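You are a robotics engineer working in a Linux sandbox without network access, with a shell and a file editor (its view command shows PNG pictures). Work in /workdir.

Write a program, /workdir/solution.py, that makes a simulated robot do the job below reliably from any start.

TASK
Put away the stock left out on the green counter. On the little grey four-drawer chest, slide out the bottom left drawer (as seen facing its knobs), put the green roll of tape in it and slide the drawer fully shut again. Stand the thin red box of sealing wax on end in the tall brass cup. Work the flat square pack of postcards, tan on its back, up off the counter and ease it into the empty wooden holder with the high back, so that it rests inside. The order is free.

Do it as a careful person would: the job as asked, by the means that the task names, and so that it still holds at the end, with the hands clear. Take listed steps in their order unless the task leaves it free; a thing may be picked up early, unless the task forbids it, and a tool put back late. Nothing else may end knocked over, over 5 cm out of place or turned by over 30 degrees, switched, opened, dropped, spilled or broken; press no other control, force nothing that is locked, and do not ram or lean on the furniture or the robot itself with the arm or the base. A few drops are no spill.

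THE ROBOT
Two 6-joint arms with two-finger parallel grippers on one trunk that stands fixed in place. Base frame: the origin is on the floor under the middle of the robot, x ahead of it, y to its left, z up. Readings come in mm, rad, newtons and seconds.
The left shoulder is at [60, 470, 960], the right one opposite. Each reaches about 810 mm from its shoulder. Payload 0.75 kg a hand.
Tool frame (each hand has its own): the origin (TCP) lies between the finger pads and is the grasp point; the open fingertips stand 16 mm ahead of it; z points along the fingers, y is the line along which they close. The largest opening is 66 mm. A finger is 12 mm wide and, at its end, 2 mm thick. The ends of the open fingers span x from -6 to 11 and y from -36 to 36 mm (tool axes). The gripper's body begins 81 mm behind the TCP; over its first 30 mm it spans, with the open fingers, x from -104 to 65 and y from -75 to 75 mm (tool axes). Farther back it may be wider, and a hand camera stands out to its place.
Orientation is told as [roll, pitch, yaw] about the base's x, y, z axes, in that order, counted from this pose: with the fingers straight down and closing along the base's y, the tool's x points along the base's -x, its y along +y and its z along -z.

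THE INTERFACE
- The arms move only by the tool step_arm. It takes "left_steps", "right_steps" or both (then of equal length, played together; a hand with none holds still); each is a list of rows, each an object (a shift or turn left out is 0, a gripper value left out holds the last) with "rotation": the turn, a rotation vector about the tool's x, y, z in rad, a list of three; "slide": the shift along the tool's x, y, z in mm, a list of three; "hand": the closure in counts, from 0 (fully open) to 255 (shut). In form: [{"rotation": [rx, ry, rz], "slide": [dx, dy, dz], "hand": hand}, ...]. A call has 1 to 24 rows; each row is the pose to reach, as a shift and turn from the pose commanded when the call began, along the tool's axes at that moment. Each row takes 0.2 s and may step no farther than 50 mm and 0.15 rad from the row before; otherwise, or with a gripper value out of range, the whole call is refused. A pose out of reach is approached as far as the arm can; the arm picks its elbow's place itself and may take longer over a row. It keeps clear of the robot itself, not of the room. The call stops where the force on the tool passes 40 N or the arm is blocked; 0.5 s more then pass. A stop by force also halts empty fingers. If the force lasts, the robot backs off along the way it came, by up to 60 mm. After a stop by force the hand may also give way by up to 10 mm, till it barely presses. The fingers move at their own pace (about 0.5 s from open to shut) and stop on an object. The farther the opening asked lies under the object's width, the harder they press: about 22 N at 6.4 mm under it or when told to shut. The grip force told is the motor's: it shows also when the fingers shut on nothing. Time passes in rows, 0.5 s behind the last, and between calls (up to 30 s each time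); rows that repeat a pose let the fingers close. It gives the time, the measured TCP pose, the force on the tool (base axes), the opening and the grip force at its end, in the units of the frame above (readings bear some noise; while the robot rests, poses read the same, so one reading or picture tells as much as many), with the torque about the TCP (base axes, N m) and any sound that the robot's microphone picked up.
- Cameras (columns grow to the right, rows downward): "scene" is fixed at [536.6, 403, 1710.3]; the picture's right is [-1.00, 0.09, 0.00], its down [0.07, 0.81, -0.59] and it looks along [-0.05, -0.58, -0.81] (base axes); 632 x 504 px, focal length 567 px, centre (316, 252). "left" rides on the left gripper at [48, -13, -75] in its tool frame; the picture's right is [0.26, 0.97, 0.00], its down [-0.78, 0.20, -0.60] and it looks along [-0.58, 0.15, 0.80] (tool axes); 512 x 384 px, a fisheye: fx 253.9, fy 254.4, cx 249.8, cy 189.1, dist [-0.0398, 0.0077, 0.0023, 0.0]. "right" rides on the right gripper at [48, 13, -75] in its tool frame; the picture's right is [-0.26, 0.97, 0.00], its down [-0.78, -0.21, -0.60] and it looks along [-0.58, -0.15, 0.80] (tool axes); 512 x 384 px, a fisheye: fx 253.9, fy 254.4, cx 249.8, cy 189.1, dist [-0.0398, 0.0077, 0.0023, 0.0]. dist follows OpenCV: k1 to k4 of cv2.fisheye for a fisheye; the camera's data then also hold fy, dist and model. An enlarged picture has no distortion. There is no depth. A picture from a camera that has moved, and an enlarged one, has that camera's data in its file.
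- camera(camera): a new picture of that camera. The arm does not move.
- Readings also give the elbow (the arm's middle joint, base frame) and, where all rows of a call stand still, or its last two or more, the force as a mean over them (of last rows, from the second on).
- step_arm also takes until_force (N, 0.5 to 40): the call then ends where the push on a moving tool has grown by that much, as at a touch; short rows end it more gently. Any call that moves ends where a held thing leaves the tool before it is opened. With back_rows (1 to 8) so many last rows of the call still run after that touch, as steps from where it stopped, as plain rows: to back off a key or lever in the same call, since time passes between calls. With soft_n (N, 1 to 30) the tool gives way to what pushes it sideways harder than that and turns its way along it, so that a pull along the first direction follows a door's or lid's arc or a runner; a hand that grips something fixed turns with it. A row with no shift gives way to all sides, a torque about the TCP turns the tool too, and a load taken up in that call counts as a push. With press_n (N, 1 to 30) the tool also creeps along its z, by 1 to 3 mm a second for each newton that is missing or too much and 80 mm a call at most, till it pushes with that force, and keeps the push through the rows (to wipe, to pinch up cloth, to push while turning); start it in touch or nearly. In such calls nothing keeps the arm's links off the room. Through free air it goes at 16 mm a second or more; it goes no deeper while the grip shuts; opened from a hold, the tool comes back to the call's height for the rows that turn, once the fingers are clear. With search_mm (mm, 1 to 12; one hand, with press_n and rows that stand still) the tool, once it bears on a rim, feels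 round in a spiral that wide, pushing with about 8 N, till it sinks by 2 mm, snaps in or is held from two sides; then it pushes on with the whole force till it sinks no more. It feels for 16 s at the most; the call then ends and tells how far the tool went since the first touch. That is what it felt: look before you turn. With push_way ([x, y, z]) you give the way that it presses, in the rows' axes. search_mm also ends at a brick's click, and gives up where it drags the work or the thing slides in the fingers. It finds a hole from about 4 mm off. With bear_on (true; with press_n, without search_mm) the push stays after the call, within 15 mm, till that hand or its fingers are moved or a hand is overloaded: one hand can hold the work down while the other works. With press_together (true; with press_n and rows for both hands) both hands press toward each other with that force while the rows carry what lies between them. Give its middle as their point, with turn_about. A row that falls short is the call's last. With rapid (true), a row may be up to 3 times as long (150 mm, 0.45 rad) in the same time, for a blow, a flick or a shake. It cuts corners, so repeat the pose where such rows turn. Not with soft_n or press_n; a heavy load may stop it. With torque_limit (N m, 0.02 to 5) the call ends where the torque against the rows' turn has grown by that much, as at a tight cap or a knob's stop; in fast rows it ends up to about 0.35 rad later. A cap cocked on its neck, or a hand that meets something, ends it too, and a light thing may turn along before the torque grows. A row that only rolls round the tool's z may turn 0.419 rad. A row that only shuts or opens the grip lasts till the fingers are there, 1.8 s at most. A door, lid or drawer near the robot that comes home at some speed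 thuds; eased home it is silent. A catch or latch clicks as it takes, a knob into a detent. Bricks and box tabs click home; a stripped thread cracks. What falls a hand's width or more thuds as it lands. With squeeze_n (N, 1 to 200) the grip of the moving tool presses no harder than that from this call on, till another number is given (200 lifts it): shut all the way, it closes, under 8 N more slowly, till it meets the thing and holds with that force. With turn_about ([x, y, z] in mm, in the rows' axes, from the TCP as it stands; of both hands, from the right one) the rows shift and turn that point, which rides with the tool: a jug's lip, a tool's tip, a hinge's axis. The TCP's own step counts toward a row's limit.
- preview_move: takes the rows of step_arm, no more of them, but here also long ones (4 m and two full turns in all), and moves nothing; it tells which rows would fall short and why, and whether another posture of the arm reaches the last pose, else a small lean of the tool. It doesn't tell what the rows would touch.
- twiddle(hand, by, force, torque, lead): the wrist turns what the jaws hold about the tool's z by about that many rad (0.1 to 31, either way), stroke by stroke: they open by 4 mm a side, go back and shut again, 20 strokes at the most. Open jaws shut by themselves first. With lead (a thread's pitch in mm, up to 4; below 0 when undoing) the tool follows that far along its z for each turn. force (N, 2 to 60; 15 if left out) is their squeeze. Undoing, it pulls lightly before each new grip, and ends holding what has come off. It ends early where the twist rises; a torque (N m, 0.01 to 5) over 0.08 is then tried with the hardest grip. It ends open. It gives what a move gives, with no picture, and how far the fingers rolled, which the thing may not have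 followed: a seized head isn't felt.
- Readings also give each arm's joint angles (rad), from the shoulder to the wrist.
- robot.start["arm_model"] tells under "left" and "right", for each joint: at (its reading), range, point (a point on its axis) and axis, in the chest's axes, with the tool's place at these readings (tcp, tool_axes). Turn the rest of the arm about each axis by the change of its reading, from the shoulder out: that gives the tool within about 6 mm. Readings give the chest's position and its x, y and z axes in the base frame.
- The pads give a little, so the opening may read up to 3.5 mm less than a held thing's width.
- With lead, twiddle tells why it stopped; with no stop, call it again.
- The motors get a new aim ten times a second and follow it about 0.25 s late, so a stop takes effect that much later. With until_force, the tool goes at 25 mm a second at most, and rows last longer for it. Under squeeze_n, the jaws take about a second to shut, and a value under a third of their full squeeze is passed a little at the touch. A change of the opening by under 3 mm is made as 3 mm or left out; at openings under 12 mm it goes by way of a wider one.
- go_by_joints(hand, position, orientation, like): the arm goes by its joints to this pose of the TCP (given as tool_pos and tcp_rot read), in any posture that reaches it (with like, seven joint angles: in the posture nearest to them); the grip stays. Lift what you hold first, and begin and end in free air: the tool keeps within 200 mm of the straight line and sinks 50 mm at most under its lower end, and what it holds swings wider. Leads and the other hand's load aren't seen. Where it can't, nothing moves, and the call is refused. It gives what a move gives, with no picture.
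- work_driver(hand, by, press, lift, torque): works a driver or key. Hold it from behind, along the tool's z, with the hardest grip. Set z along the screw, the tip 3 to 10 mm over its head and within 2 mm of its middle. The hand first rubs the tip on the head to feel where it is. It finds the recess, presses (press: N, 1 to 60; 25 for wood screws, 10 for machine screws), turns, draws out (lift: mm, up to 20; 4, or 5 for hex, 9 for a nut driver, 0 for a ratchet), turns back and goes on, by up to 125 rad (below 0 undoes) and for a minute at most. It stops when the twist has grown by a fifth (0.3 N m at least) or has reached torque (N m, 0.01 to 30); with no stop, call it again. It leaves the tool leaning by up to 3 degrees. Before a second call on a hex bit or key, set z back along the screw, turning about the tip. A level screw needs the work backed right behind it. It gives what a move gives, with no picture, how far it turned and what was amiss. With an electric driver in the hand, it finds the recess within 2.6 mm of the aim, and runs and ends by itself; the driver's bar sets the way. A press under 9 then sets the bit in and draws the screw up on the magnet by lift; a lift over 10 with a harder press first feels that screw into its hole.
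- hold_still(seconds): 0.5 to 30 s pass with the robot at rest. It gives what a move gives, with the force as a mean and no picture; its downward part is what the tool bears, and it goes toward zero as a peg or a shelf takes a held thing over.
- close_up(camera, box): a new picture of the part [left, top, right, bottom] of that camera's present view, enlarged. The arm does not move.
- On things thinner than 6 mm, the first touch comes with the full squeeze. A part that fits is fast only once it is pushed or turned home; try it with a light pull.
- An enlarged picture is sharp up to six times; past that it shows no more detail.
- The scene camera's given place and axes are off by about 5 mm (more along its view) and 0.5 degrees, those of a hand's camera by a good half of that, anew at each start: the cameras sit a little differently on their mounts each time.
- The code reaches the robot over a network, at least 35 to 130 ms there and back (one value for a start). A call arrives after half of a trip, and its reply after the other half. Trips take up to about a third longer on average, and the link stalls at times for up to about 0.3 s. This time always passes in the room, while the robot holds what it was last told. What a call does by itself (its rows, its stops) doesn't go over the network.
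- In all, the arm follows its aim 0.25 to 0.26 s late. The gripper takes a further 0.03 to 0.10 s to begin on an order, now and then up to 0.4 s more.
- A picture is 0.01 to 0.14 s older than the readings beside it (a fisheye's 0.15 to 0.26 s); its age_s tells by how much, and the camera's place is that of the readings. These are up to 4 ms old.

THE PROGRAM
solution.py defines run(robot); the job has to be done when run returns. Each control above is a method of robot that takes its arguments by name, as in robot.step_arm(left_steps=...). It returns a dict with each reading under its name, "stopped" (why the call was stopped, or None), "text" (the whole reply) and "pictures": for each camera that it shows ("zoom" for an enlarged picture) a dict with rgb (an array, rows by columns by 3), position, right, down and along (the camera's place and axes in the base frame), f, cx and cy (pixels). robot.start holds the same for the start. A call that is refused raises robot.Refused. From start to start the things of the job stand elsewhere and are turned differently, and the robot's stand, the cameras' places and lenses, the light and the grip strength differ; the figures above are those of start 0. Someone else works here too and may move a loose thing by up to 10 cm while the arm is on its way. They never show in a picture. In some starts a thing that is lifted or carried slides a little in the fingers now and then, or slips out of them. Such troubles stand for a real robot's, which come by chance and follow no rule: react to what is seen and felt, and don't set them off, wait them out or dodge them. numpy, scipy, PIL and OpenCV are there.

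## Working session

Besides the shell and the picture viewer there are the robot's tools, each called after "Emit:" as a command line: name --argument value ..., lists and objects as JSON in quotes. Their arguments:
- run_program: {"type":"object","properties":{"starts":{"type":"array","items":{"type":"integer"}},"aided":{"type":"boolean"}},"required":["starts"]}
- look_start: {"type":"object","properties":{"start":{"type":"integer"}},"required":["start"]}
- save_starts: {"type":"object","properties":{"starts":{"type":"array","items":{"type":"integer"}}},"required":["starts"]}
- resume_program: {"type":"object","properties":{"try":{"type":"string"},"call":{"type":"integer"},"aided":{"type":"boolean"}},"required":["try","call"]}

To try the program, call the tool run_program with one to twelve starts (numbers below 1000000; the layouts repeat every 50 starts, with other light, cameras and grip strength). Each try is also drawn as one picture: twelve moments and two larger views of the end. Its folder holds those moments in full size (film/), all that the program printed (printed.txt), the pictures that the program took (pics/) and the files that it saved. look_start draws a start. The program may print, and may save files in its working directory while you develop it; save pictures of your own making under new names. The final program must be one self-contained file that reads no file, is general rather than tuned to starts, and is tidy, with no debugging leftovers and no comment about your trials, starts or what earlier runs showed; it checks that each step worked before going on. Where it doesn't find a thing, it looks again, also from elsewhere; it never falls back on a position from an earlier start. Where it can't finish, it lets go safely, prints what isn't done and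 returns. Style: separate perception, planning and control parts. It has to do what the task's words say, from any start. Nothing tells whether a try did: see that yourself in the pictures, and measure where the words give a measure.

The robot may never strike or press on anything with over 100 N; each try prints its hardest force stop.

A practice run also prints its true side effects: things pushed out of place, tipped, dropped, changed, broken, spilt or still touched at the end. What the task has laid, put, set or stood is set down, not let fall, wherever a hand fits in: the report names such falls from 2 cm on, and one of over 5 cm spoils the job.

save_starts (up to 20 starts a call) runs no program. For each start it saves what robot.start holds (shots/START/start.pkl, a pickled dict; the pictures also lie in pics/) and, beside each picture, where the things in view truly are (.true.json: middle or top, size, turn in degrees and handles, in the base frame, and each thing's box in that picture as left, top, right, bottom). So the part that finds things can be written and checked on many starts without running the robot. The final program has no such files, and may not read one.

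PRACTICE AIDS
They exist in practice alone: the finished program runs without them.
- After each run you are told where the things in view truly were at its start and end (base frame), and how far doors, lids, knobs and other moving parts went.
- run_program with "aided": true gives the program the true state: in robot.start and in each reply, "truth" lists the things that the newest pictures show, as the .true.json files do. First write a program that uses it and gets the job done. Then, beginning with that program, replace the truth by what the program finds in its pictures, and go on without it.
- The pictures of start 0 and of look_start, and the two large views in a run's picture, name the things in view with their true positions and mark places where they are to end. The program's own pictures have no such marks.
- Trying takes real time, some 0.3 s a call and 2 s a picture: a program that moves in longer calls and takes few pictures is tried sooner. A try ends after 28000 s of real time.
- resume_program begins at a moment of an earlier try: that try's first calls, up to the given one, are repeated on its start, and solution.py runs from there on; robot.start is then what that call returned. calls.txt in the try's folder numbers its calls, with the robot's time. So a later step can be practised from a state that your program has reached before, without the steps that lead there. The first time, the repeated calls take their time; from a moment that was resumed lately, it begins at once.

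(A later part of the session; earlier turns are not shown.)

```bash
cd /workdir/dev; cat parts/p6*.py
```

```text
# ======================================================================================================
# Planning: where to hold each thing and how to bring it to its place
# ======================================================================================================

# The arm, its tool's pose in the thing's frame, the gap to come with and the width that the fingers will meet.
Grasp = collections.namedtuple("Grasp", "side grip gap width")
# The arm, its gap, and its tool's poses: clear of a thing, near it, touching it, any number moving it, clear again.
Shove = collections.namedtuple("Shove", "side gap tools")
# In a container's frame, the tool's poses that bring a thing in, the gap to open to, and any poses that follow.
Setting = collections.namedtuple("Setting", "tools gap afterwards", defaults=[()])

STAND_OFF = 60.0
KNOB_GAP, PUSH_GAP, DRAG_GAP = 36.0, 50.0, 22.0
CUP_PUSH, DRAG_PRESS = 34.0, 4.0
PACK_GRIP_DEPTH = 17.0
# Where a thing is easy to take: how far behind the counter's front, and at which y.
HANDY = {"wax": (100, 70), "tape": (100, 70), "pack": (23, -190)}
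HALF_THICKNESS = {"wax": WAX_HALF[0], "tape": TAPE_HALF, "pack": PACK_HALF[2]}
PACK_FOOT, PACK_TIPPING_LEAN = 16.0, 12.0
WAX_ENDS = [spin(2, end) @ spin(0, face) for end in (90, -90) for face in range(0, 360, 90)]
PACK_EDGES = [spin(2, edge) @ spin(0, face) for edge in range(0, 360, 90) for face in (0, 180)]


def half_size(half, frame):
    return np.abs(half @ frame[:3, :3])


def plan_rest(belief, side):
    """A pose out of the other arm's way, from which the hand's camera overlooks the counter."""
    room, sign = Room(belief, side, ignore=[OTHER[side]]), ARMS[side].sign

    def tool(x, y, z):
        return shift(x, -sign * y, z) @ aim(20 * sign, 70)

    def merit(x, y, z):
        return rated(room.ease(tool(x, y, z)), (abs(x - 260) + abs(y - 290) + abs(z - 1100)) / 10, AMPLE)

    return tool(*best_plan("rest the arm", merit, [(180, 320), (220, 340), (1030, 1150)]))


def plan_way_out(belief, side):
    """A pose a little away from where the tool is, along the way that gains room fastest."""
    room, tool = Room(belief, side), belief[side]
    ways = np.stack(grid(*[np.linspace(-1, 1, 5)] * 3), -1)
    ways = unit(ways[(length(ways) > 0.9) & (ways[:, 2] >= 0)])
    gains = sum(np.minimum(room.ease(pose(ways * distance) @ tool), distance) / np.sqrt(distance)
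                for distance in (3, 6, 12, 20, 32, 50))
    return pose(50 * ways[np.argmax(gains + 2 * ways @ (Z - tool[:3, 2]))]) @ tool


def plan_lookout(belief, point):
    """An arm, an empty one if possible, and a tool pose from which its camera looks down on the point from nearby."""
    rooms = {side: Room(belief, side, gap=None if belief.held(side) else FULL_GAP, ignore=[OTHER[side]]) for side in ARMS}

    def tool(side, heading, pitch, distance):
        sight = pose(point) @ aim(heading_to(side, point) + heading, pitch)
        return backed(sight, distance) @ spin(1, 12) @ pose(-ARMS[side].camera[:3, 3])

    def merit(side, heading, pitch, distance):
        cost = abs(pitch - 62) / 2 + abs(heading) / 10 + distance / 15 + length(point - ARMS[side].shoulder) / 50
        return rated(rooms[side].ease(tool(side, heading, pitch, distance)), cost + 40 * bool(belief.held(side)), AMPLE)

    side, *values = best_plan("look closely", merit, [(-40, 40), (25, 75), (230, 420)], ARMS)
    return side, tool(side, *values)


def search_spots(belief, name):
    """Points to look at when a thing is missing: where it was last, where it belongs, and all over the counter."""
    known = [other for other in (name, HOMES.get(name, [name])[0]) if other in belief.ties]
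    spots = carry(belief["counter"], np.stack(grid((100, 300), (250, 450, 650, 850), [0]), -1))
    return [middle_of(belief, other) for other in dict.fromkeys(known)] + list(spots)


def middle_of(belief, name):
    return carry(belief[name], SHAPES[name].skin).mean(0)


def plan_put_down(belief, side):
    """A tool pose that lays the held thing on a free spot of the counter where the left arm can take it well."""
    name = belief.held(side)
    hold, front = inverse(belief[name]) @ belief[side], belief["counter"][0, 3]
    opened, loaded = Room(belief, side, gap=belief.gap[side] + 12, load=False), Room(belief, side, ignore=["counter"])
    taker = Room(belief, "left", gap=FULL_GAP, load=False, ignore=[name, "right"])
    bottoms = [np.eye(4), spin(0, 180)] + [spin(1, 90), spin(1, -90)] * (name == "wax")

    def laid(bottom, x, y, heading, tilt):
        level = spin(2, -azimuth((bottom @ hold)[:3, 2])) @ bottom
        turned = spin(2, heading) @ spin(1, np.maximum(tilt, 0)) @ level
        return shift(front + x, y, COUNTER_TOP + 0.5 - carry(turned, SHAPES[name].skin)[..., 2].min(-1)) @ turned

    def merit(bottom, x, y, heading, tilt):
        thing = laid(bottom, x, y, heading, tilt)
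        tool, toward = thing @ hold, heading_to("left", thing[:, :3, 3])
        ease = np.minimum(opened.ease(tool, raised(tool, 40), backed(tool, 40), margin=-4), loaded.ease(tool, margin=10))
        taking = backed(pose(thing[:, :3, 3]) @ aim(toward, 40), 55)
        askew = np.abs(np.sin(np.radians(azimuth(thing[:, :3, 1]) - toward))) * (name == "wax")
        handy = np.clip(taker.ease(taking, backed(taking, STAND_OFF)), -20, 20)
        astray = abs(x - HANDY["wax"][0]) / 10 + abs(y - HANDY["wax"][1]) / 15
        return rated(ease, np.maximum(tilt, 0) + 30 * askew + (20 - handy) / 2 + astray)

    bounds = [(75, 130), (-250, 250), (-180, 180), (-30, 60)]
    return laid(*best_plan(f"put the {name} down", merit, bounds, bottoms)) @ hold


def plan_drag(belief, name):
    """A shove that draws a flat-lying thing to a handy place under the fingertips; the pack then juts out in front."""
    middle, skin, (footing, best_y) = belief[name][:3, 3], carry(belief[name], SHAPES[name].skin), HANDY[name]
    if middle[2] > COUNTER_TOP + 19:
        raise NoRoom(f"the {name} does not lie flat")
    rooms = {side: Room(belief, side, gap=DRAG_GAP, ignore=[name]) for side in ARMS}
    others = [distance_from(belief, other) for other in belief.things() if other not in (name, "counter")]

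    def shifts(y):
        return [shift(part * (belief["counter"][0, 3] + footing - middle[0]), part * (y - middle[1]))
                for part in np.linspace(0, 1, 8)]

    def tools(side, y, heading, pitch):
        touch = pose(middle + [3, 0, HALF_THICKNESS[name]]) @ aim(heading_to(side, middle) + heading, pitch) @ pinch()
        return [way @ touch for way in shifts(y)]

    def merit(side, y, heading, pitch):
        stages = tools(side, y, heading, pitch)
        free = np.min([distance(carry(way, skin)).min(-1) for way in shifts(y)[1:] for distance in others], axis=0)
        ease = np.minimum(rooms[side].ease(raised(stages[0], 40), *stages), free + 3)
        return rated(ease, abs(y - middle[1]) / 20 + abs(y - best_y) / 15 + abs(heading) / 15 + abs(pitch - 80) / 4)

    side, *values = best_plan(f"draw the {name} along", merit, [(best_y - 140, best_y + 140), (-70, 70), (40, 88)], ARMS)
    stages = np.array(tools(side, *values))
    return Shove(side, DRAG_GAP, [raised(stages[0], 40), raised(stages[0], 8), *raised(stages, -DRAG_PRESS),
                                  raised(stages[-1], 40)])


# ---- The drawer and the tape

def drawer_at(extension):
    return shift(-np.asarray(extension)) @ DRAWER_SHUT


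def drawer_extension(belief):
    return DRAWER_SHUT[0, 3] - belief.within_parent("drawer")[0, 3]


def plan_knob_grasp(belief, extension, least=0):
    sides = [side for side in ARMS if not belief.held(side)]
    rooms = {side: Room(belief, side, gap=KNOB_GAP, ignore=["drawer"]) for side in sides}
    ends = belief["drawer"], belief["chest"] @ drawer_at(extension)

    def grip(heading, pitch, roll):
        return pose(KNOB) @ aim(heading, pitch, roll) @ pinch(5.5)

    def merit(side, heading, pitch, roll):
        stages = [backed(end @ grip(heading, pitch, roll), back) for end in ends for back in (0, STAND_OFF)]
        cost = abs(heading) / 2 + abs(pitch - 33) / 4 + abs(roll) / 8 + (side == "left")
        return rated(rooms[side].ease(*stages), cost)

    side, *values = best_plan("take the knob", merit, [(-22, 22), (22, 58), (-40, 40)], sides, least=least)
    return Grasp(side, grip(*values), KNOB_GAP, 2 * KNOB_RADIUS)


def before_drawer(belief, name, ahead, aside):
    """Whether a thing stands on the counter within so much of the shut drawer's front."""
    if not belief.knows(name) or belief.parent(name):
        return False
    x, y, _ = (inverse(belief["chest"] @ DRAWER_SHUT) @ belief[name])[:3, 3]
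    return -ahead < x < 0 and abs(y) < aside


def plan_cup_push(belief):
    """A shove that pushes the cup by its foot, between the open fingertips, a little out of the drawer's way."""
    cup = belief["cup"][:3, 3]
    aside, touch = np.sign(cup[1] - belief["drawer"][1, 3]), np.sqrt(CUP_OUTER ** 2 - PUSH_GAP ** 2 / 4) + 3
    rooms = {side: (Room(belief, side, gap=PUSH_GAP), Room(belief, side, gap=PUSH_GAP, ignore=["cup"])) for side in ARMS}
    others = [distance_from(belief, name) for name in belief.things() if name not in ("cup", "wax", "counter")]

    def tools(heading, pitch):
        start = pose(cup) @ spin(2, aside * heading) @ shift(-touch, 0, 18)
        near, touching, far = (start @ shift(way) @ aim(0, pitch) @ pinch() for way in (-12, 0, CUP_PUSH))
        return [backed(near, 45), near, touching, far, backed(far, 45)]

    def merit(side, heading, pitch):
        stages = tools(heading, pitch)
        moved = (stages[3] - stages[2])[:, None, :3, 3] + carry(belief["cup"], SHAPES["cup"].skin)
        free = np.min([distance(moved).min(-1) for distance in others], axis=0)
        ease = np.min([rooms[side][0].ease(*stages[:2]), rooms[side][1].ease(*stages), free], axis=0)
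        return rated(ease, abs(heading - 72) / 3 + abs(pitch - 45) / 6)

    side, *values = best_plan("push the cup aside", merit, [(50, 110), (25, 62)], ARMS)
    return Shove(side, PUSH_GAP, tools(*values))


def plan_tape_grasp(belief, least=0, any_arm=False):
    """Across the roll where it lies flat, by its faces where it stands on its rim; the right arm is to post it."""
    tape = belief["tape"]
    flat = abs(tape[2, 2]) > 0.7
    sides = list(ARMS) if any_arm else ["left" if flat else "right"]
    gap, width = (FULL_GAP, 2 * TAPE_OUTER) if flat else (40, 2 * TAPE_HALF)
    rooms = {side: Room(belief, side, gap=gap) for side in sides}

    def tool(side, heading, pitch):
        if flat:
            return pose(tape[:3, 3]) @ aim(heading_to(side, tape[:3, 3]) + heading, pitch) @ pinch(3.5)
        return pose(tape[:3, 3]) @ aim(azimuth(tape[:3, 2]) + 90 * np.sign(heading), pitch) @ pinch(-9)

    def merit(side, heading, pitch):
        grasp = tool(side, heading, pitch)
        ease = np.minimum(rooms[side].ease(grasp, margin=-4), rooms[side].ease(backed(grasp, STAND_OFF), raised(grasp, 40)))
        return rated(ease, abs(pitch - 55) / 5 + abs(heading) / 20)

    side, *values = best_plan("take the tape", merit, [(-100, 100), (35, 90)], sides, least=least)
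    return Grasp(side, inverse(tape) @ tool(side, *values), gap, width)


def plan_handover(belief, giver):
    """Where the giver shows the tape, low over the counter, and how the other hand takes it by its faces."""
    taker, held = OTHER[giver], inverse(belief[giver]) @ belief["tape"]
    outward = azimuth(held[2, :3])
    rooms = Room(belief, giver, ignore=[taker]), Room(belief, taker, gap=40, ignore=[giver, "tape"])
    front = belief["counter"][0, 3]

    def showing(x, y, z, heading, pitch, roll):
        return shift(front + x, y, COUNTER_TOP + z) @ aim(ARMS[giver].sign * heading, pitch, roll)

    def grip(flip, angle):
        return aim(outward + 180 + angle, 0, flip) @ pinch(12 - TAPE_OUTER)

    def merit(flip, angle, x, y, z, *turns):
        giving = showing(x, y, z, *turns)
        taking = giving @ held @ grip(flip, angle)
        ease = np.minimum(rooms[0].ease(giving, backed(giving, 50)), rooms[1].ease(taking, backed(taking, STAND_OFF)))
        return rated(ease, z / 5 + abs(angle) / 4 + np.maximum(130 - x, 0) / 6, 20)

    flip, angle, *values = best_plan("hand the tape over", merit, [(-30, 30), (50, 220), (-120, 120), (50, 200), (20, 110),
                                                                 (5, 85), (-100, 100)], (90, -90))
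    return showing(*values), Grasp(taker, grip(flip, angle), 40, 2 * TAPE_HALF)


def plan_posting(belief, side):
    """From above the drawer's mouth to as deep in it as the tape can be brought."""
    gap = belief.gap[side] + 6
    room, drawer = Room(belief, side, gap=gap), belief["drawer"]
    middle = (inverse(belief[side]) @ belief["tape"])[:3, 3]

    def entry(quarter, x, y, heading, pitch, roll, way_heading, way_pitch):
        way = aim(way_heading, way_pitch)[..., :3, 2]
        return pose(-36 * way) @ shift(x, y, DRAWER_RIM) @ aim(heading, pitch, quarter + roll) @ pose(-middle), way

    def run(*values):
        tool, way = entry(*values)
        return room.run(drawer @ tool, way @ drawer[:3, :3].T, 2.5, 76)

    def merit(*values):
        tool, way = entry(*values)
        return (run(*values) - 36) * -way[..., 2] - room.effort(drawer @ tool)

    values = best_plan("put the tape into the drawer", merit, [(14, 32), (-10, 10), (-55, 55), (30, 80), (-40, 40),
                                                              (-40, 40), (45, 85)], (-135, -45, 45, 135))
    tool, way = entry(*values)
    return Setting(pose(way * np.array([0, 0.3, 1])[:, None] * run(*np.array(values)[:, None])) @ tool, gap)


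# ---- The wax

WAX_SETTING = [(-75, 75), (0, 12), (0, 12), (0, 12), (0, 30)]


def wax_into_cup(belief, side, grip, heading, offset, lean, drop, entry_lean):
    """Tool poses from above the cup down into it, and their cost; the grip is counted from the wax's upper end."""
    cup = belief["cup"][:3, 3]
    facing = pose(cup) @ spin(2, heading_to(side, cup))
    level = spin(1, 90) @ grip
    upright = spin(2, heading - azimuth(level[..., :3, 2])) @ shift(z=WAX_HALF[1]) @ level
    foot = CUP_FLOOR + drop + WAX_HALF[2] * np.sin(np.radians(lean))
    stages = [facing @ shift(-offset * part, 0, foot * part + (CUP_HEIGHT + 32) * (1 - part))
              @ spin(1, -lean * part - entry_lean * (1 - part)) @ upright for part in np.linspace(0, 1, 5)]
    return stages, abs(heading) / 40 + offset / 4 + lean / 3 + drop + entry_lean / 12


def wax_ends(belief):
    """Frames of the wax whose x runs along it and whose z points up, or whose x points down if it stands on end."""
    return [end for end in WAX_ENDS if (belief["wax"] @ end)[2, 2] - (belief["wax"] @ end)[2, 0] > 0.6]


def wax_gap(end):
    return min(2 * half_size(WAX_HALF, end)[1] + 28, FULL_GAP)


def wax_grip(end, roll, pitch, along, below):
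    x, _, z = half_size(WAX_HALF, end)
    return shift(along - x, 0, z - np.minimum(below, 2 * z - 4)) @ aim(0, pitch, roll) @ pinch()


def wax_grasp(side, end, *grip):
    return Grasp(side, end @ wax_grip(end, *grip), wax_gap(end), 2 * half_size(WAX_HALF, end)[1])


def wax_grasp_ease(belief, side, end, hold):
    room, tool = Room(belief, side, gap=wax_gap(end)), belief["wax"] @ end @ hold
    return np.minimum(room.ease(tool, margin=-3), room.ease(backed(tool, STAND_OFF), raised(tool, 40)))


def plan_wax_grasp(belief, least=0):
    """Near one end and aslant, so that the same hold will stand the box in the cup."""

    def merit(side, end, roll, pitch, along, below, *setting):
        hold = wax_grip(end, roll, pitch, along, below)
        stages, cost = wax_into_cup(belief, side, hold, *setting)
        ease = np.minimum(wax_grasp_ease(belief, side, end, hold),
                          Room(belief, side, gap=wax_gap(end) - 18, ignore=["wax"]).ease(*stages))
        overlap = np.minimum(along / np.maximum(np.cos(np.radians(pitch)), 0.01), below / np.sin(np.radians(pitch)))
        return rated(ease, cost + np.maximum(24 - overlap, 0) + np.maximum(18 - np.minimum(along, below), 0))

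    return wax_grasp(*best_plan("stand the wax in the cup", merit, [(10, 135), (12, 40), (10, 32), *WAX_SETTING],
                                ["left"], wax_ends(belief), (0, 180), least=least)[:6])


def plan_wax_lift(belief):
    """From above and near the middle, only to move the box."""

    def merit(side, end, roll, pitch, along, below):
        ease = wax_grasp_ease(belief, side, end, wax_grip(end, roll, pitch, along, below))
        return rated(ease, abs(pitch - 80) / 6 + (WAX_HALF[1] - along) / 4 + (26 - below) / 3)

    return wax_grasp(*best_plan("lift the wax", merit, [(30, 90), (20, WAX_HALF[1]), (14, 26)],
                                ARMS, wax_ends(belief), (0, 180)))


def plan_wax_setting(belief, side):
    """From above the cup till the wax stands on its floor."""
    hold = inverse(belief["wax"]) @ belief[side]
    hold = min((inverse(end) @ hold for end in WAX_ENDS), key=lambda grip: grip[0, 3])
    gap = min(belief.gap[side] + 10, FULL_GAP)
    room, loaded = Room(belief, side, gap=gap, load=False), Room(belief, side)

    def merit(*setting):
        stages, cost = wax_into_cup(belief, side, hold, *setting)
        return rated(np.minimum(room.ease(*stages), loaded.ease(*stages[:-1], margin=3)), cost + room.effort(stages[0]))

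    stages = wax_into_cup(belief, side, hold, *best_plan("stand the wax in the cup", merit, WAX_SETTING))[0]
    return Setting(inverse(belief["cup"]) @ np.array(stages), gap)


# ---- The pack of postcards

PACK_SETTING = [(-35, PACK_TIPPING_LEAN), (-50, PACK_TIPPING_LEAN)]


def handy_edges(pack):
    """The pack's frames with z up whose x points away from a raised edge, or else away from the robot."""
    return [edge for edge in PACK_EDGES if (pack @ edge)[2, 2] > 0 and (pack @ edge)[:3, 0] @ [1, 0, -5] > 0.5]


def pack_in_holder(height, face, lean):
    """In the holder's frame, the pose of a pack that stands with its x down and leans toward the high back."""
    foot = shift(0, PACK_FOOT, HOLDER_FLOOR + PACK_HALF[2] * np.abs(np.sin(np.radians(lean))))
    return foot @ spin(0, -np.asarray(lean)) @ spin(2, face) @ spin(1, 90) @ shift(-height / 2)


def pack_into_holder(height, grip, face, lean, hand_lean):
    """A setting that stands the pack down at a lean and then tips it over against the high back."""
    standing = pack_in_holder(height, face, lean) @ grip
    slant = np.radians(PACK_TIPPING_LEAN + 8 - np.minimum(hand_lean, lean))
    gap = np.minimum(13 * np.tan(slant) + 2 * PACK_HALF[2] / np.cos(slant) + 12, FULL_GAP)
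    tipping = []
    for part in (0, 0.5, 1):
        pack = pack_in_holder(height, face, lean + part * (PACK_TIPPING_LEAN - lean))
        hand = pack_in_holder(height, face, lean + part * np.minimum(hand_lean - lean, 0))
        front = -np.sign(face)
        tip = pack @ shift(PACK_GRIP_DEPTH - 2 - height / 2, grip[..., 1, 3] + FINGERTIP * grip[..., 1, 2], front * PACK_HALF[2])
        turned = (hand @ grip)[..., :3, :3]
        tipping.append(pose(tip[..., :3, 3] - front * hand[..., :3, 2] * np.asarray(gap / 2)[..., None], turned) @ pinch())
    return Setting([raised(standing, 100), raised(standing, 40), standing], gap, tipping)


def rate_pack_setting(belief, side, height, grip, face, lean, hand_lean):
    setting = pack_into_holder(height, grip, face, lean, hand_lean)
    stages, last = [belief["holder"] @ tool for tool in setting.tools], belief["holder"] @ setting.afterwards[-1]
    shut, opened = (Room(belief, side, gap=gap, load=False, ignore=["pack"]) for gap in (10, 26))
    ease = np.minimum(shut.ease(*stages), opened.ease(last, backed(last, 40), margin=-4))
    return ease, (2 * PACK_TIPPING_LEAN - lean - np.minimum(hand_lean, lean)) / 5 + shut.effort(stages[0])


def plan_pack_grasp(belief, least=0):
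    """A grasp that hooks one finger under a free edge, and the tool's poses in the pack's frame: tipping it, and shut."""
    pack, z = belief["pack"], PACK_HALF[2]
    room = Room(belief, "right", gap=36, ignore=["pack"])

    def hold(x, roll, angle, along):
        return shift(PACK_GRIP_DEPTH - x, along) @ aim(angle, 0, roll) @ pinch()

    def gap(tilt):
        return (PACK_GRIP_DEPTH * np.sin(np.radians(tilt)) + 2 * z) / np.cos(np.radians(tilt)) + 18

    def hook(x, tilt):
        return shift(-x, 0, -z) @ spin(1, tilt) @ shift(x, 0, gap(tilt) / 2 - 6)

    def merit(edge, roll, face, angle, along, tilt, *setting):
        x = half_size(PACK_HALF, edge)[0]
        grip = hold(x, roll, angle, along)
        ease, cost = rate_pack_setting(belief, room.side, 2 * x, grip, face, *setting)
        grasp = pack @ edge @ hook(x, tilt) @ grip
        reaching = 2.5 * room.ease(grasp, backed(grasp, 35), raised(grasp, 80))
        return rated(np.minimum(ease, reaching), cost + abs(angle) / 8 + abs(along) / 4 + tilt / 4, 10)

    edge, roll, _, angle, along, tilt, *_ = best_plan("take the pack", merit, [(-50, 50), (-30, 30), (8, 45), *PACK_SETTING],
                                                      handy_edges(pack), (90, -90), (90, -90), least=least)
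    x = half_size(PACK_HALF, edge)[0]
    grip, tipped = hold(x, roll, angle, along), shift(x, 0, -z) @ spin(1, tilt) @ shift(-x, 0, z)
    return Grasp(room.side, edge @ hook(x, tilt) @ grip, gap(tilt), 2 * z), edge @ tipped @ grip, edge @ grip


def plan_pack_setting(belief, side):
    """From above the holder till the pack leans on its high back."""
    hold = inverse(belief["pack"]) @ belief[side]
    edge = min(PACK_EDGES, key=lambda edge: (inverse(edge) @ hold)[0, 3])
    height, grip = 2 * half_size(PACK_HALF, edge)[0], inverse(edge) @ hold

    def merit(*setting):
        return rated(*rate_pack_setting(belief, side, height, grip, *setting))

    return pack_into_holder(height, grip, *best_plan("stand the pack in the holder", merit, PACK_SETTING, (90, -90)))
```

```bash
cd /workdir/dev; cat parts/p3*.py; cat harness.py drop.py main.py; cat ck.py sm.py
```

```text
# ======================================================================================================
# Perception: what is believed about the arms, the cameras and the things
# ======================================================================================================

PLAY = np.array([3, 2, 3, 7, 6.5, 8]) / 1000
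JOINT_DOUBT = np.array([20, 12, 15, 45, 35, 45]) / 1000
FLEX_DOUBT = np.array([1.5] * 3 + [0.005] * 3)
ON_COUNTER = np.array([10, 10, 0.2, 0.002, 0.002, 0.15])
LET_GO = np.array([4, 4, 1.5, 0.05, 0.05, 0.08])


class Belief:
    """A Kalman filter over joint offsets, backlash, camera mounts and the poses of the things.

    Each frame hangs on a parent (None is the base) by an anchor pose, which a twist in the state corrects.
    The tools hang on their arms. Joint readings are only the motors' angles, so they need correcting too.
    """

    def __init__(self, start):
        self.blocks, self.mean, self.cov = {}, np.zeros(0), np.zeros((0, 0))
        self.ties, self.motors, self.slack, self.gap = {}, {}, {}, {}
        self.missing = set()
        scene = start["pictures"]["scene"]
        axes = Rotation.from_matrix(np.c_[scene["right"], scene["down"], scene["along"]]).as_matrix()
        self._add("scene camera", [5, 5, 9, 0.008, 0.008, 0.008])
        self.ties["scene camera"] = None, pose(scene["position"], axes)
        for side, arm in ARMS.items():
            self._add(side, FLEX_DOUBT)
            self._add(side + " joints", JOINT_DOUBT)
            self._add(side + " play", [0.35])
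            self._add(side + " camera", [2, 2, 3.5, 0.005, 0.005, 0.005])
            self.ties[side + " camera"] = side, arm.camera
            self.motors[side], self.slack[side] = arm.from_reading(start[side + "_joint angles"]), np.zeros(6)
            self.gap[side] = start[side + "_opening"]
        for name in SHAPES:
            self._add(name, np.zeros(6))

    def _add(self, name, doubt):
        self.blocks[name] = slice(len(self.mean), len(self.mean) + len(doubt))
        self.mean = np.r_[self.mean, np.zeros(len(doubt))]
        self.cov = np.diag(np.r_[np.diag(self.cov), np.square(doubt)])

    def __getitem__(self, name):
        return self.frame(name)[0]

    def things(self):
        return [name for name in SHAPES if name in self.ties]

    def knows(self, name):
        return name in self.ties and name not in self.missing

    def places(self):
        return {name: self[name] for name in self.things() if name not in self.missing}

    def parent(self, name):
        return self.ties[name][0] if name in self.ties else None

    def held(self, side):
        return next((name for name in self.things() if self.parent(name) == side), None)

    def within_parent(self, name):
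        return self.ties[name][1] @ from_twist(self.state(name))

    def state(self, name):
        return self.mean[self.blocks[name]]

    def save(self):
        return self.mean.copy(), self.cov.copy(), dict(self.ties), set(self.missing)

    def restore(self, saved):
        self.mean, self.cov, self.ties, self.missing = (part.copy() for part in saved)

    def play(self, side):
        return PLAY * np.clip(1.3 + self.state(side + " play"), 0.3, 2.5)

    def links(self, side):
        """The true joint angles."""
        return self.motors[side] + self.state(side + " joints") - self.play(side) * self.slack[side]

    def frame(self, name):
        """A frame's pose and how its twist about the base's origin changes with the state."""
        motion = np.zeros((6, len(self.mean)))
        if name in ARMS:
            where, jacobian = ARMS[name].tool(self.links(name)), ARMS[name].jacobian(self.links(name))
            motion[:, self.blocks[name + " joints"]] = jacobian
            motion[:, self.blocks[name + " play"]] = -jacobian @ (PLAY * self.slack[name])[:, None]
        else:
            parent, where = self.ties[name]
            if parent:
                above, motion = self.frame(parent)
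                where = above @ where
        where = where @ from_twist(self.state(name))
        motion[:, self.blocks[name]] += adjoint(where)
        return where, motion

    def put(self, name, where, doubt=ON_COUNTER, parent=None):
        """Starts afresh on a thing; its pose and the doubt about it are in the parent's axes."""
        block = self.blocks[name]
        self.ties[name] = parent, where
        self.missing.discard(name)
        self.mean[block] = self.cov[block] = self.cov[:, block] = 0
        self.loosen(name, doubt)

    def loosen(self, name, doubt):
        into_own = adjoint(pose(rotation=self.ties[name][1][:3, :3].T))
        self.cov[self.blocks[name], self.blocks[name]] += into_own @ np.diag(np.square(doubt)) @ into_own.T

    def moved(self, side, motors):
        """Takes in new motor angles: gears change flank, and what was learnt about the flex fades."""
        change = motors - self.motors[side]
        self.slack[side] = np.clip(self.slack[side] + change / self.play(side), -1, 1)
        self.motors[side] = motors
        block, kept = self.blocks[side], np.exp(-length(change) / 1.5)
        self.mean[block] *= kept
        self.cov[block] *= kept
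        self.cov[:, block] *= kept
        self.cov[block, block] += np.diag((1 - kept ** 2) * FLEX_DOUBT ** 2)

    def balls(self, side):
        """Centres and radii of the balls that cover an arm and its hand."""
        hand = ARMS[side].hand_balls(self.gap[side])
        centres, radii = ARMS[side].link_balls(self.links(side))
        return np.r_[centres, carry(self[side], hand[:, :3])], np.r_[radii, hand[:, 3]]


# ======================================================================================================
# Perception: pictures
# ======================================================================================================

class View:
    """One picture with its lens, the parts of it that the robot covers, and its edges."""

    TURNS = 12

    def __init__(self, camera, picture, belief):
        self.camera, self.rgb = camera, np.asarray(picture["rgb"])
        self.focal = np.array([picture["f"], picture.get("fy", picture["f"])])
        self.centre = np.array([picture["cx"], picture["cy"]])
        self.fisheye = picture["dist"] if picture.get("model") == "fisheye" else None
        self.size = np.array(self.rgb.shape[1::-1])
        red, green, blue = np.log(self.rgb.astype(np.float32) + 15).transpose(2, 0, 1)
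        self.tones = np.dstack([(red + green + blue) / 3, 2 * (red - green), blue - (red + green) / 2])
        self.pose = belief[camera + " camera"]
        self.blind = self._blind_parts(belief)
        self._edge_distances, self._nearness = None, {}

    def project(self, points):
        local = (points - self.pose[:3, 3]) @ self.pose[:3, :3]
        if self.fisheye is None:
            return self.centre + self.focal * local[..., :2] / np.maximum(local[..., 2:], 1)
        angle = np.arctan2(length(local[..., :2]), local[..., 2])[..., None]
        bent = angle * (1 + sum(k * angle ** (2 * n + 2) for n, k in enumerate(self.fisheye)))
        return self.centre + self.focal * bent * unit(local[..., :2])

    def slopes(self, points):
        """How each point's pixel moves with the point, as points x 2 x 3."""
        return np.stack([self.project(points + 0.1 * axis) - self.project(points) for axis in (X, Y, Z)], -1) / 0.1

    def normals(self, points, ways):
        along = unit(self.project(points + 0.5 * ways) - self.project(points))
        return along[..., ::-1] * [-1, 1]

    def lookup(self, image, pixels):
        column, row = np.moveaxis(np.clip(np.rint(pixels), 0, self.size - 1).astype(int), -1, 0)
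        return image[row, column]

    def shows(self, points):
        return ~self.lookup(self.blind, self.project(points))

    def pixel_size(self, point):
        return length(point - self.pose[:3, 3]) / self.focal[0]

    def silhouette(self, shape, where):
        """A mask of the pixels that a thing covers."""
        mask = np.zeros(self.rgb.shape[:2], np.uint8)
        points = carry(where, shape.skin)
        points = points[(points - self.pose[:3, 3]) @ self.pose[:3, 2] > 0]
        if len(points) > 2:
            cv2.fillConvexPoly(mask, cv2.convexHull(np.clip(self.project(points), -5000, 5000).astype(np.int32)), 1)
        return mask > 0

    def _blind_parts(self, belief):
        blind = np.zeros(self.rgb.shape[:2], np.uint8)
        for side in ARMS:
            if side == self.camera:
                self._draw_fingers(blind, belief[side], belief.gap[side])
                continue
            for centre, radius in zip(*belief.balls(side)):
                if (centre - self.pose[:3, 3]) @ self.pose[:3, 2] > radius:
                    middle = np.clip(self.project(centre), -5000, 5000).astype(int)
                    cv2.circle(blind, tuple(middle.tolist()), int((radius + 2) / self.pixel_size(centre)), 1, -1)
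        if self.fisheye is not None:
            rows, columns = np.indices(blind.shape)
            blind[np.hypot(columns - self.centre[0], rows - self.centre[1]) > 268] = 1
        blind[[0, -1]] = blind[:, [0, -1]] = 1
        return cv2.dilate(blind, np.ones((7, 7), np.uint8)) > 0

    def _draw_fingers(self, blind, tool, gap):
        corners = np.array([(x, y + gap / 2, z) for z, *xy in FINGER for x in xy[:2] for y in xy[2:]])
        mix = np.linspace(0, 1, 6)[:, None, None, None]
        for sign, first in itertools.product((1, -1), range(0, len(corners) - 4, 4)):
            piece = corners[first:first + 8] * [1, sign, 1]
            cloud = (piece[:, None] * mix + piece * (1 - mix)).reshape(-1, 3)
            cv2.fillConvexPoly(blind, cv2.convexHull(np.rint(self.project(carry(tool, cloud))).astype(np.int32)), 1)

    def edges_across(self, points, normals, reach):
        """Offsets and strengths of the edges met along each point's normal, within the reach in pixels."""
        steps = np.arange(-reach - 3, reach + 3.01, 0.5)
        pixels, profile = self.project(points), 0
        for aside in (-1.5, 0, 1.5):
            path = (pixels + aside * normals[:, ::-1] * [1, -1])[:, None] + steps[:, None] * normals[:, None]
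            profile = profile + cv2.remap(self.tones, path.astype(np.float32), None, cv2.INTER_LINEAR,
                                          borderMode=cv2.BORDER_REPLICATE) / 3
        taps = np.arange(-4, 5) / 2
        kernel = taps * np.exp(-taps ** 2)
        change = length(cv2.filter2D(profile, -1, (kernel / (kernel @ taps))[None].astype(np.float32)))
        before, here, after = change[:, 5:-7], change[:, 6:-6], change[:, 7:-5]
        peak = (here > before) & (here >= after)
        offsets = steps[6:-6] + peak * 0.25 * (before - after) / np.minimum(before - 2 * here + after, -1e-9)
        return offsets, peak * here ** 2 / (here ** 2 + 0.04 ** 2)

    def edge_match(self, pixels, normals, spread):
        """For each pixel, how much nearer than usual an edge with that normal lies."""
        spread = int(np.clip(round(spread), 2, 12))
        if spread not in self._nearness:
            near = np.exp(-0.5 * (self._distances() / spread) ** 2)
            near -= np.array([cv2.blur(layer, (12 * spread + 1,) * 2) for layer in near])
            self._nearness[spread] = near * ~self.blind
        layer = np.rint(np.arctan2(normals[:, 1], normals[:, 0]) / np.pi * self.TURNS).astype(int) % self.TURNS
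        column, row = np.moveaxis(np.clip(np.rint(pixels), 0, self.size - 1).astype(int), -1, 0)
        return self._nearness[spread][layer, row, column]

    def _distances(self):
        if self._edge_distances is None:
            smooth = cv2.GaussianBlur(self.tones, (0, 0), 0.9)
            dx, dy = cv2.Sobel(smooth, cv2.CV_32F, 1, 0) / 8, cv2.Sobel(smooth, cv2.CV_32F, 0, 1) / 8
            xx, xy, yy = (dx * dx).sum(2), (dx * dy).sum(2), (dy * dy).sum(2)
            angle = np.arctan2(2 * xy, xx - yy) / 2
            strength = np.sqrt((xx + yy + np.hypot(xx - yy, 2 * xy)) / 2)
            rows, columns = np.indices(angle.shape, np.float32)
            edge = strength > 0.03
            for sign in (1, -1):
                edge &= strength >= cv2.remap(strength, columns + sign * np.cos(angle), rows + sign * np.sin(angle),
                                              cv2.INTER_LINEAR)
            layers = [edge & (np.cos(2 * (angle - k * np.pi / self.TURNS)) > np.cos(0.5)) for k in range(self.TURNS)]
            self._edge_distances = np.array([cv2.distanceTransform((~layer).astype(np.uint8), cv2.DIST_L2, 3)
                                             for layer in layers])
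        return self._edge_distances


# ======================================================================================================
# Perception: fitting the models to a picture
# ======================================================================================================

MODEL_DOUBT = np.array([0.4] * 3 + [0.003] * 3)
FEWEST_POINTS = 8


def own_outline(view, shape, where, spacing=5):
    """A thing's edge points and directions that it doesn't hide itself, about so many pixels apart."""
    eye = carry(inverse(where), [view.pose[:3, 3]])[0]
    step = 12 if shape is SHAPES["counter"] else max(2.0, spacing * view.pixel_size(where[:3, 3]))
    points, ways = shape.outline(eye, step)
    facing = ~shape.hides(points, eye)
    points, ways = carry(where, points[facing]), ways[facing] @ where[:3, :3].T
    strides = length(view.project(points + step * ways) - view.project(points)) / (0.6 * spacing)
    kept = np.diff(np.cumsum(np.minimum(strides, 1)) // 1, prepend=0) > 0
    return points[kept], ways[kept]


def uncovered(view, points, places, but):
    """Which points no other thing hides."""
    free = np.ones(len(points), bool)
    for name, where in places.items():
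        if name != but:
            local = carry(inverse(where), np.r_[points + Z, [view.pose[:3, 3]]])
            free &= ~SHAPES[name].hides(local[:-1], local[-1])
    return free


class Sighting:
    """The edges of one thing, or of a camera's own fingers, as the belief expects them in a picture."""

    def __init__(self, belief, view, name, places):
        self.name, self.support = name, 0.0
        self.roughness = (MODEL_DOUBT * (3 if name == "counter" else 1)) ** 2
        where, motion = belief.frame(name)
        points, ways = own_outline(view, finger_shape(belief.gap[name]) if name in ARMS else SHAPES[name], where)
        seen = uncovered(view, points, places, name) & (name in ARMS or view.shows(points))
        self.share = seen.sum() / max(len(seen), 1)
        self.points, self.normals = points[seen], view.normals(points[seen], ways[seen])
        if len(self.points) >= FEWEST_POINTS:
            middle = self.points.mean(0)
            slopes = view.slopes(self.points)
            self.flow = np.concatenate([slopes, np.cross((self.points - middle)[:, None], slopes)], -1)
            self.link = adjoint(pose(-middle)) @ (motion - belief.frame(view.camera + " camera")[1])

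    def rate(self, matches):
        """Sets the support from each point's match; edges must be borne out in both directions of the picture."""
        spread = self.normals.T @ self.normals + 2 * np.eye(2)
        borne = (self.normals.T * matches) @ self.normals + 2 * matches.mean() * np.eye(2)
        self.support = np.sqrt(matches.mean() * max(np.linalg.eigvals(np.linalg.solve(spread, borne)).real.min(), 0))


def sightings(belief, view, names):
    view.pose = belief[view.camera + " camera"]
    places = belief.places()
    found = [Sighting(belief, view, name, places) for name in names]
    return [sighting for sighting in found if len(sighting.points) >= FEWEST_POINTS]


def fit(belief, view, names, guess=0, reaches=(7, 4, 2)):
    """Updates the belief so that the named things' edges meet the picture's; gives their sightings."""
    prior, size = belief.mean.copy(), len(belief.mean)
    belief.mean += guess
    for reach in reaches:
        parts = sightings(belief, view, names)
        edges = [view.edges_across(part.points, part.normals, reach + 2) for part in parts]
        rows = [np.einsum("pi,pij->pj", part.normals, part.flow) for part in parts]
        twists = np.zeros((len(parts), 6))
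        for width in np.geomspace(reach / 2, max(reach / 4, 0.7), 4):
            information, pull, terms = np.zeros((size, size)), np.zeros(size), []
            for part, (offsets, strengths), row, twist in zip(parts, edges, rows, twists):
                match = strengths * np.exp(-0.5 * ((offsets - (row @ twist)[:, None]) / width) ** 2)
                best = np.arange(len(row)), match.argmax(1)
                part.rate(match[best])
                weight = match[best] / (match[best] + 0.15) / 1.5 ** 2
                stiffness = row.T @ (row * weight[:, None])
                softened = inverse(np.eye(6) + stiffness * part.roughness)
                terms.append((softened @ stiffness, softened @ row.T @ (weight * offsets[best])))
                information += part.link.T @ terms[-1][0] @ part.link
                pull += part.link.T @ terms[-1][1]
            system = np.eye(size) + belief.cov @ information
            step = np.linalg.solve(system, belief.cov @ pull + prior - belief.mean)
            twists = [part.link @ step + part.roughness * (force - stiffness @ part.link @ step)
                      for part, (stiffness, force) in zip(parts, terms)]
        belief.mean += step
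    cov = np.linalg.solve(system, belief.cov)
    belief.cov = (cov + cov.T) / 2
    view.pose = belief[view.camera + " camera"]
    return {part.name: part for part in parts}


def rough_guesses(belief, view, names, count=3):
    """Changes of state that bring the edges near the picture's, sought where the belief is least sure."""
    parts = sightings(belief, view, names)
    if not parts:
        return [0]
    flow = np.concatenate([part.flow[::2] @ part.link for part in parts])
    pixels = np.concatenate([view.project(part.points[::2]) for part in parts])
    normals = np.concatenate([part.normals[::2] for part in parts])
    variances, axes = np.linalg.eigh(belief.cov)
    root = axes * np.sqrt(np.maximum(variances, 0))
    _, spreads, ways = np.linalg.svd(flow.reshape(-1, len(root)) @ root / np.sqrt(len(flow)), full_matrices=False)
    if spreads[0] < 1.5:
        return [0]
    counts = np.minimum(np.rint(3 * spreads[:3] / 4.5), 10)
    sigmas = np.stack(grid(*(np.arange(-n, n + 1) * 3 / max(n, 1) for n in counts)), -1)
    changes = root @ ways[:3].T
    scores = view.edge_match(pixels + np.einsum("pij,gj->gpi", flow @ changes, sigmas), normals, 4).mean(1)
    scores -= 0.004 * (sigmas ** 2).sum(1)
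    guesses = []
    while len(guesses) < count and scores.max() > -1:
        best = sigmas[scores.argmax()]
        guesses.append(changes @ best)
        scores[length((sigmas - best) * spreads[:3]) < 9] = -1
    return guesses


def best_fit(belief, view, names):
    """Fits from several rough guesses and keeps the fit that most edges bear out."""
    before, outcomes = belief.save(), []
    for guess in rough_guesses(belief, view, names):
        belief.restore(before)
        parts = fit(belief, view, names, guess)
        outcomes.append((sum((part.support - 0.2) * len(part.points) for part in parts.values()), parts, belief.save()))
    _, parts, after = max(outcomes, key=lambda outcome: outcome[0])
    belief.restore(after)
    view.pose = belief[view.camera + " camera"]
    return parts


# ---- dev harness: logs only
import pickle as _pk, copy as _cp, time as _tm, traceback as _tb
_LOG = []; _TRUTH = {}; _OUT = None
np.set_printoptions(precision=1, suppress=True, linewidth=200)
def say(*a, loud=False):
    global _OUT
    _OUT = _OUT or open('out.txt', 'w')
    print(*a, file=_OUT, flush=True)
    if loud: print(*a)
class _Rec:
    def __init__(s, robot):
        s._r = robot; s.start = robot.start; s.Refused = robot.Refused; s.n = 0; s._note(robot.start)
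    def _note(s, r):
        for t in r.get('truth') or []: _TRUTH[t['name'] + ('_top' if 'top' in t else '')] = t
    def __getattr__(s, k):
        def f(**kw):
            r = getattr(s._r, k)(**kw); s.n += 1; s._note(r)
            _LOG.append(dict(kind='call', n=s.n, call=k, kw=kw, r={a: b for a, b in r.items() if a != 'pictures'}))
            if r.get('stopped') or 'out of reach' in r['text'] or 'sound' in r['text'].lower():
                say('  !', s.n, k, r.get('stopped'), [l for l in r['text'].split('\n') if 'reach' in l or 'sound' in l.lower()])
            return r
        return f
_N = {'chest': ('small drawer chest', 67.5), 'holder': ('postcard box', 41.25), 'pack': ('postcard pack', 0), 'wax': ('sealing wax box', 0), 'cup': ('brass cup', 50), 'tape': ('washi tape roll', 0)}
def _errs(b):
    o = []
    for k, (n, z) in _N.items():
        if b.knows(k) and n in _TRUTH: o.append(f"{k[0:2]}{(carry(b[k], [[0, 0, z]])[0] - _TRUTH[n]['centre']).round().astype(int).tolist()}".replace(' ', ''))
    return ' '.join(o)
_view_init = View.__init__
def _vi(s, camera, picture, belief):
    _view_init(s, camera, picture, belief); s.picture = picture
View.__init__ = _vi
def _wrap_look(name):
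    old = getattr(Eyes, name)
    def f(s, views, *a, **k):
        if getattr(s, '_in', 0): return old(s, views, *a, **k)
        b0 = _cp.deepcopy(s.belief); t = _tm.time(); s._in = 1
        try: ev = old(s, views, *a, **k)
        finally: s._in = 0
        n = sum(e['kind'] == 'look' for e in _LOG)
        _LOG.append(dict(kind='look', i=n, fn=name, before=b0, after=_cp.deepcopy(s.belief), pics=[(v.camera, v.picture) for v in views], args=([[tuple(p) for p in x] if name == 'locate' and isinstance(x, list) else x for x in a], k), truth=dict(_TRUTH), tumbled=set(s.tumbled)))
        say(f'look {n} call {s.robot.n} {name}', [v.camera for v in views], f'{_tm.time() - t:.1f}s', {k: round(float(v), 2) for k, v in ev.items()} if isinstance(ev, dict) else ev if name != 'locate' else (a[0], len(a[1]), round(float(ev), 2), str(s.belief.ties[a[0]][1] @ from_twist(s.belief.state(a[0])) @ [0, 0, 0, 1])), s.belief.missing or '', _errs(s.belief))
        return ev
    setattr(Eyes, name, f)
for _n in ('take_in', 'track', 'locate'):
    if hasattr(Eyes, _n): _wrap_look(_n)
_follow = Hand._follow
def _fo(s, path, gently=True, learn=True):
    try: _follow(s, path, gently, learn)
    finally:
        goal = s.arm.tool(path[-1]); now = s.arm.tool(s.belief.links(s.side))
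        say(f'  {s.side[0]} {s.robot.n} rows {len(path)} to', goal[:3, 3], 'err', now[:3, 3] - goal[:3, 3], 'F', np.round(s.reply[s.side + '_ft_force']), 'gap', s.gap, '' if learn else 'touch')
Hand._follow = _fo
_sb = Setback.__init__
def _sbi(s, *a): _sb(s, *a); say('SETBACK', *a)
Setback.__init__ = _sbi
_bp = best_plan
def best_plan(what, merit, bounds, *ch, **kw):
    t = _tm.time(); v = _bp(what, merit, bounds, *ch, **kw); m = merit(*v[:len(ch)], *np.array(v[len(ch):])[:, None])[0]
    say(f'PLAN {what}: {m:.0f}', [x if isinstance(x, str) else round(float(x)) for x in v if not isinstance(x, np.ndarray)], f'{_tm.time() - t:.1f}s'); return v
def _trace(cls, name):
    old = getattr(cls, name)
    def f(s, *a, **k):
        if name not in ('insist', 'holding', 'rest', 'awaits', 'open', 'attempt', 'work', 'withdraw', 'grip', 'take', 'check_load'): say(f'== {name}', *[x if isinstance(x, (str, int, float)) else getattr(x, 'side', '') for x in a], f'(call {s.robot.n})')
        r = old(s, *a, **k)
        if name == 'shut': say('   gap', s.gap)
        return r
    setattr(cls, name, f)
for _n in ('shut', 'open'): _trace(Hand, _n)
for _n in vars(Job).copy():
    if not _n.startswith('_') and callable(getattr(Job, _n)): _trace(Job, _n)
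def _harness(fn):
    def run(robot):
        try: fn(_Rec(robot))
        except Exception as x: say(_tb.format_exc()); print('CRASH', repr(x))
        finally:
            for e in _LOG:
                for k in ('before', 'after'):
                    if k in e: e[k] = e[k].__dict__
            _pk.dump(_LOG, open('log.pkl', 'wb'))
    return run
# ---- dev only: lets each carried thing fall once
_DROP = {}
_call0 = Hand._call
def _dropping(s, rows, **o):
    if not _DROP:
        rng = np.random.default_rng(int(abs(s.robot.start['left_tool_pos'][0]) * 977 + abs(s.robot.start['right_tool_pos'][1]) * 131))
        _DROP.update(wax=int(rng.integers(8, 32)), tape=int(rng.integers(3, 48)), pack=int(rng.integers(8, 32)))
        say('DROPS', _DROP)
    name = s.belief.held(s.side)
    if name and 'slide' in rows[0] and _DROP[name] > 0 and not s.belief.held(OTHER[s.side]) and s.gap < 50 and s.reply[s.side + '_grip_force'] > 8:
        if _DROP[name] <= len(rows):
            k, _DROP[name] = _DROP[name], 0
            _call0(s, rows[:k], **o)
            gap = s.gap
            s.open(gap + 8); s.shut(); s._anchor()
            say('DROPPED', name, 'at', s.belief[name][:3, 3])
            raise Slipped('test drop')
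        _DROP[name] -= len(rows)
    return _call0(s, rows, **o)
Hand._call = _dropping
run = _harness(run)
"""ck.py RUN : end state of aided runs from the logged truth"""
from dv import *
import glob
for run in sorted(glob.glob(f'/workdir/runs/{sys.argv[1]}*')):
    log=pickle.load(open(run+'/log.pkl','rb')); L=[e for e in log if e['kind']=='look']; t=L[-1]['truth']
    c=lambda n: np.array(t[n]['centre'])
    tp=[e['truth'] for e in L if e['after']['ties'].get('tape',[None])[0]=='drawer']
    o=tp[0] if tp else t
    print(run[14:],'tape-drawer',(np.array(o['washi tape roll']['centre'])-o['third small drawer']['centre']).round(),o['washi tape roll']['tilt'],'now',t['third small drawer']['now'],'wax',c('sealing wax box')-c('brass cup'),t['sealing wax box']['tilt'],'pack',length((c('postcard pack')-c('postcard box'))[:2]).round(),c('postcard pack')[2],t['postcard pack']['tilt'])
"""sm.py RUNPREFIX : short summary of runs"""
import sys,glob,re,itertools
for pre in sys.argv[1:]:
  for d in sorted(glob.glob(f'/workdir/runs/{pre}*'),key=lambda d:int(d.split('start')[-1])):
    o=[]
    try: L=open(d+'/out.txt').read().split('\n')
    except OSError: continue
    for i,l in enumerate(L):
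        m=re.match(r'== (look_closely|make_handy|give_up|put_down|shove) ?(\w*)',l)
        if m: o.append(m[1].replace('look_closely','near')+':'+m[2])
        if l.startswith('SETBACK'): o.append(f'[{i}]!'+l[8:70])
        m=re.match(r'PLAN (.*): (-?\d+) ',l)
        if m and (int(m[2])<97 and 'tape into' not in m[1] or int(m[2])<8): o.append(f'{m[1]}={m[2]}')
        if l.startswith('Traceback'): o.append('CRASH')
        if l.startswith('  !') and 'None' in l: o.append(f'[{i}]'+l[4:90])
    o=[k+(f' x{n}' if (n:=len(list(g)))>1 else '') for k,g in itertools.groupby(o)]
    print(d.split('/')[-1],' | '.join(o)[:900])
```

```bash
cd /workdir/dev; python3 sm.py 026; cat /workdir/runs/026_start318/printed.txt; grep -n "set_in\|slide_drawer\|DROPPED\|hand_over\|SETBACK" /workdir/runs/026_start318/out.txt
```

```text
026_start302 [36]!test drop | give_up:wax | [125]!the tape has moved | [177]!test drop | give_up:tape | near:tape | near:holder | [308]!test drop | give_up:pack | near:holder | [327]!there is no room to take the pack | make_handy:pack | shove:pack | take the pack=80
026_start309 [37]!test drop | give_up:wax | [50]!there is no room to stand the wax in the cup | make_handy:wax | put_down:left | put the wax down=96 | [165]!test drop | give_up:tape | [184]!the tape has moved | near:holder | [308]!test drop | give_up:pack | near:pack | give_up:pack | near:pack x2 | near:holder | [366]!the holder has moved | put_down:right | put the pack down=76 | [386]!there is no room to take the pack | make_handy:pack | shove:pack
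026_start314 near:cup | [45]!test drop | give_up:wax | near:cup | [178]!test drop | give_up:tape | [242]!test drop | give_up:pack | [255]!there is no room to take the pack | make_handy:pack | shove:pack
026_start318 [16]!there is no room to stand the wax in the cup | make_handy:wax | put_down:left | put the wax down=90 | [63]!test drop | stand the wax in the cup=96 | [138]!test drop | give_up:tape | [155]!the tape has moved | near:tape | [229]!the tape is not in the drawer | near:tape | [245]!there is no room to take the tape | make_handy:tape | [247]!there is no room to take the tape | [248]!the tape does not lie flat | [249]!there is no room to take the tape | near:holder | [310]!test drop | give_up:pack | near:pack | near:holder | near:tape | give_up:tape | near:tape | give_up:tape | near:tape | give_up:tape | near:tape | give_up:tape | near:tape | give_up:tape | near:tape | give_up:tape | near:tape | give_up:tape | near:tape | give_up:tape | near:tape x2 | give_up:tape | near:tape | give_up:tape | [444]!the tape is not to be seen
026_start323 [37]!test drop | give_up:wax | near:tape | [148]!test drop | give_up:tape | [249]!the pack has moved | [260]!there is no room to take the pack | make_handy:pack | shove:pack | [299]!test drop | give_up:pack | [312]!there is no room to take the pack | make_handy:pack | shove:pack
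026_start331 [36]!test drop | give_up:wax | [147]!test drop | give_up:tape | [270]!test drop | give_up:pack | near:pack | give_up:pack | near:pack | give_up:pack | near:pack | give_up:pack | near:pack x2 | give_up:pack | near:pack | give_up:pack | near:pack | give_up:pack | near:pack | give_up:pack | near:pack | give_up:pack | near:pack | give_up:pack | near:pack | give_up:pack | [340]!the pack is not to be seen | near:pack | CRASH
026_start338 [38]!test drop | give_up:wax | near:wax | give_up:wax | near:wax | give_up:wax | near:wax | give_up:wax | near:wax | give_up:wax | near:wax | give_up:wax | near:wax | give_up:wax | near:wax | give_up:wax | near:wax | give_up:wax | near:wax | give_up:wax | near:wax | give_up:wax | [106]!the wax is not to be seen | [181]!test drop | give_up:tape | [299]!test drop | give_up:pack
026_start344 near:cup | [46]!test drop | give_up:wax | near:wax | near:cup | near:tape | [202]!test drop | give_up:tape | near:tape | [271]!test drop | give_up:pack | near:holder
Setback: test drop.
Setback: test drop.
Setback: the tape has moved.
Setback: the tape is not in the drawer.
Setback: there is no room to take the tape.
Setback: test drop.
Setback: the tape is not to be seen.
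Not done: the tape in the drawer.
17:SETBACK there is no room to stand the wax in the cup
63:DROPPED wax at [430.6 156.2 904.5]
64:SETBACK test drop
71:== set_in left  (call 64)
99:== slide_drawer 50.0 (call 92)
138:DROPPED tape at [395.   92.8 886.8]
139:SETBACK test drop
149:== slide_drawer 50.0 (call 137)
156:SETBACK the tape has moved
164:== slide_drawer 50.0 (call 148)
181:== hand_over left (call 161)
204:== set_in right  (call 183)
230:SETBACK the tape is not in the drawer
242:== slide_drawer 50.0 (call 217)
246:SETBACK there is no room to take the tape
248:SETBACK there is no room to take the tape
249:SETBACK the tape does not lie flat
250:SETBACK there is no room to take the tape
253:== slide_drawer 0 (call 219)
306:== set_in right  (call 267)
310:DROPPED pack at [ 467.7 -235.7  986.7]
311:SETBACK test drop
354:== set_in right  (call 308)
445:SETBACK the tape is not to be seen
449:== slide_drawer 0 (call 376)
```

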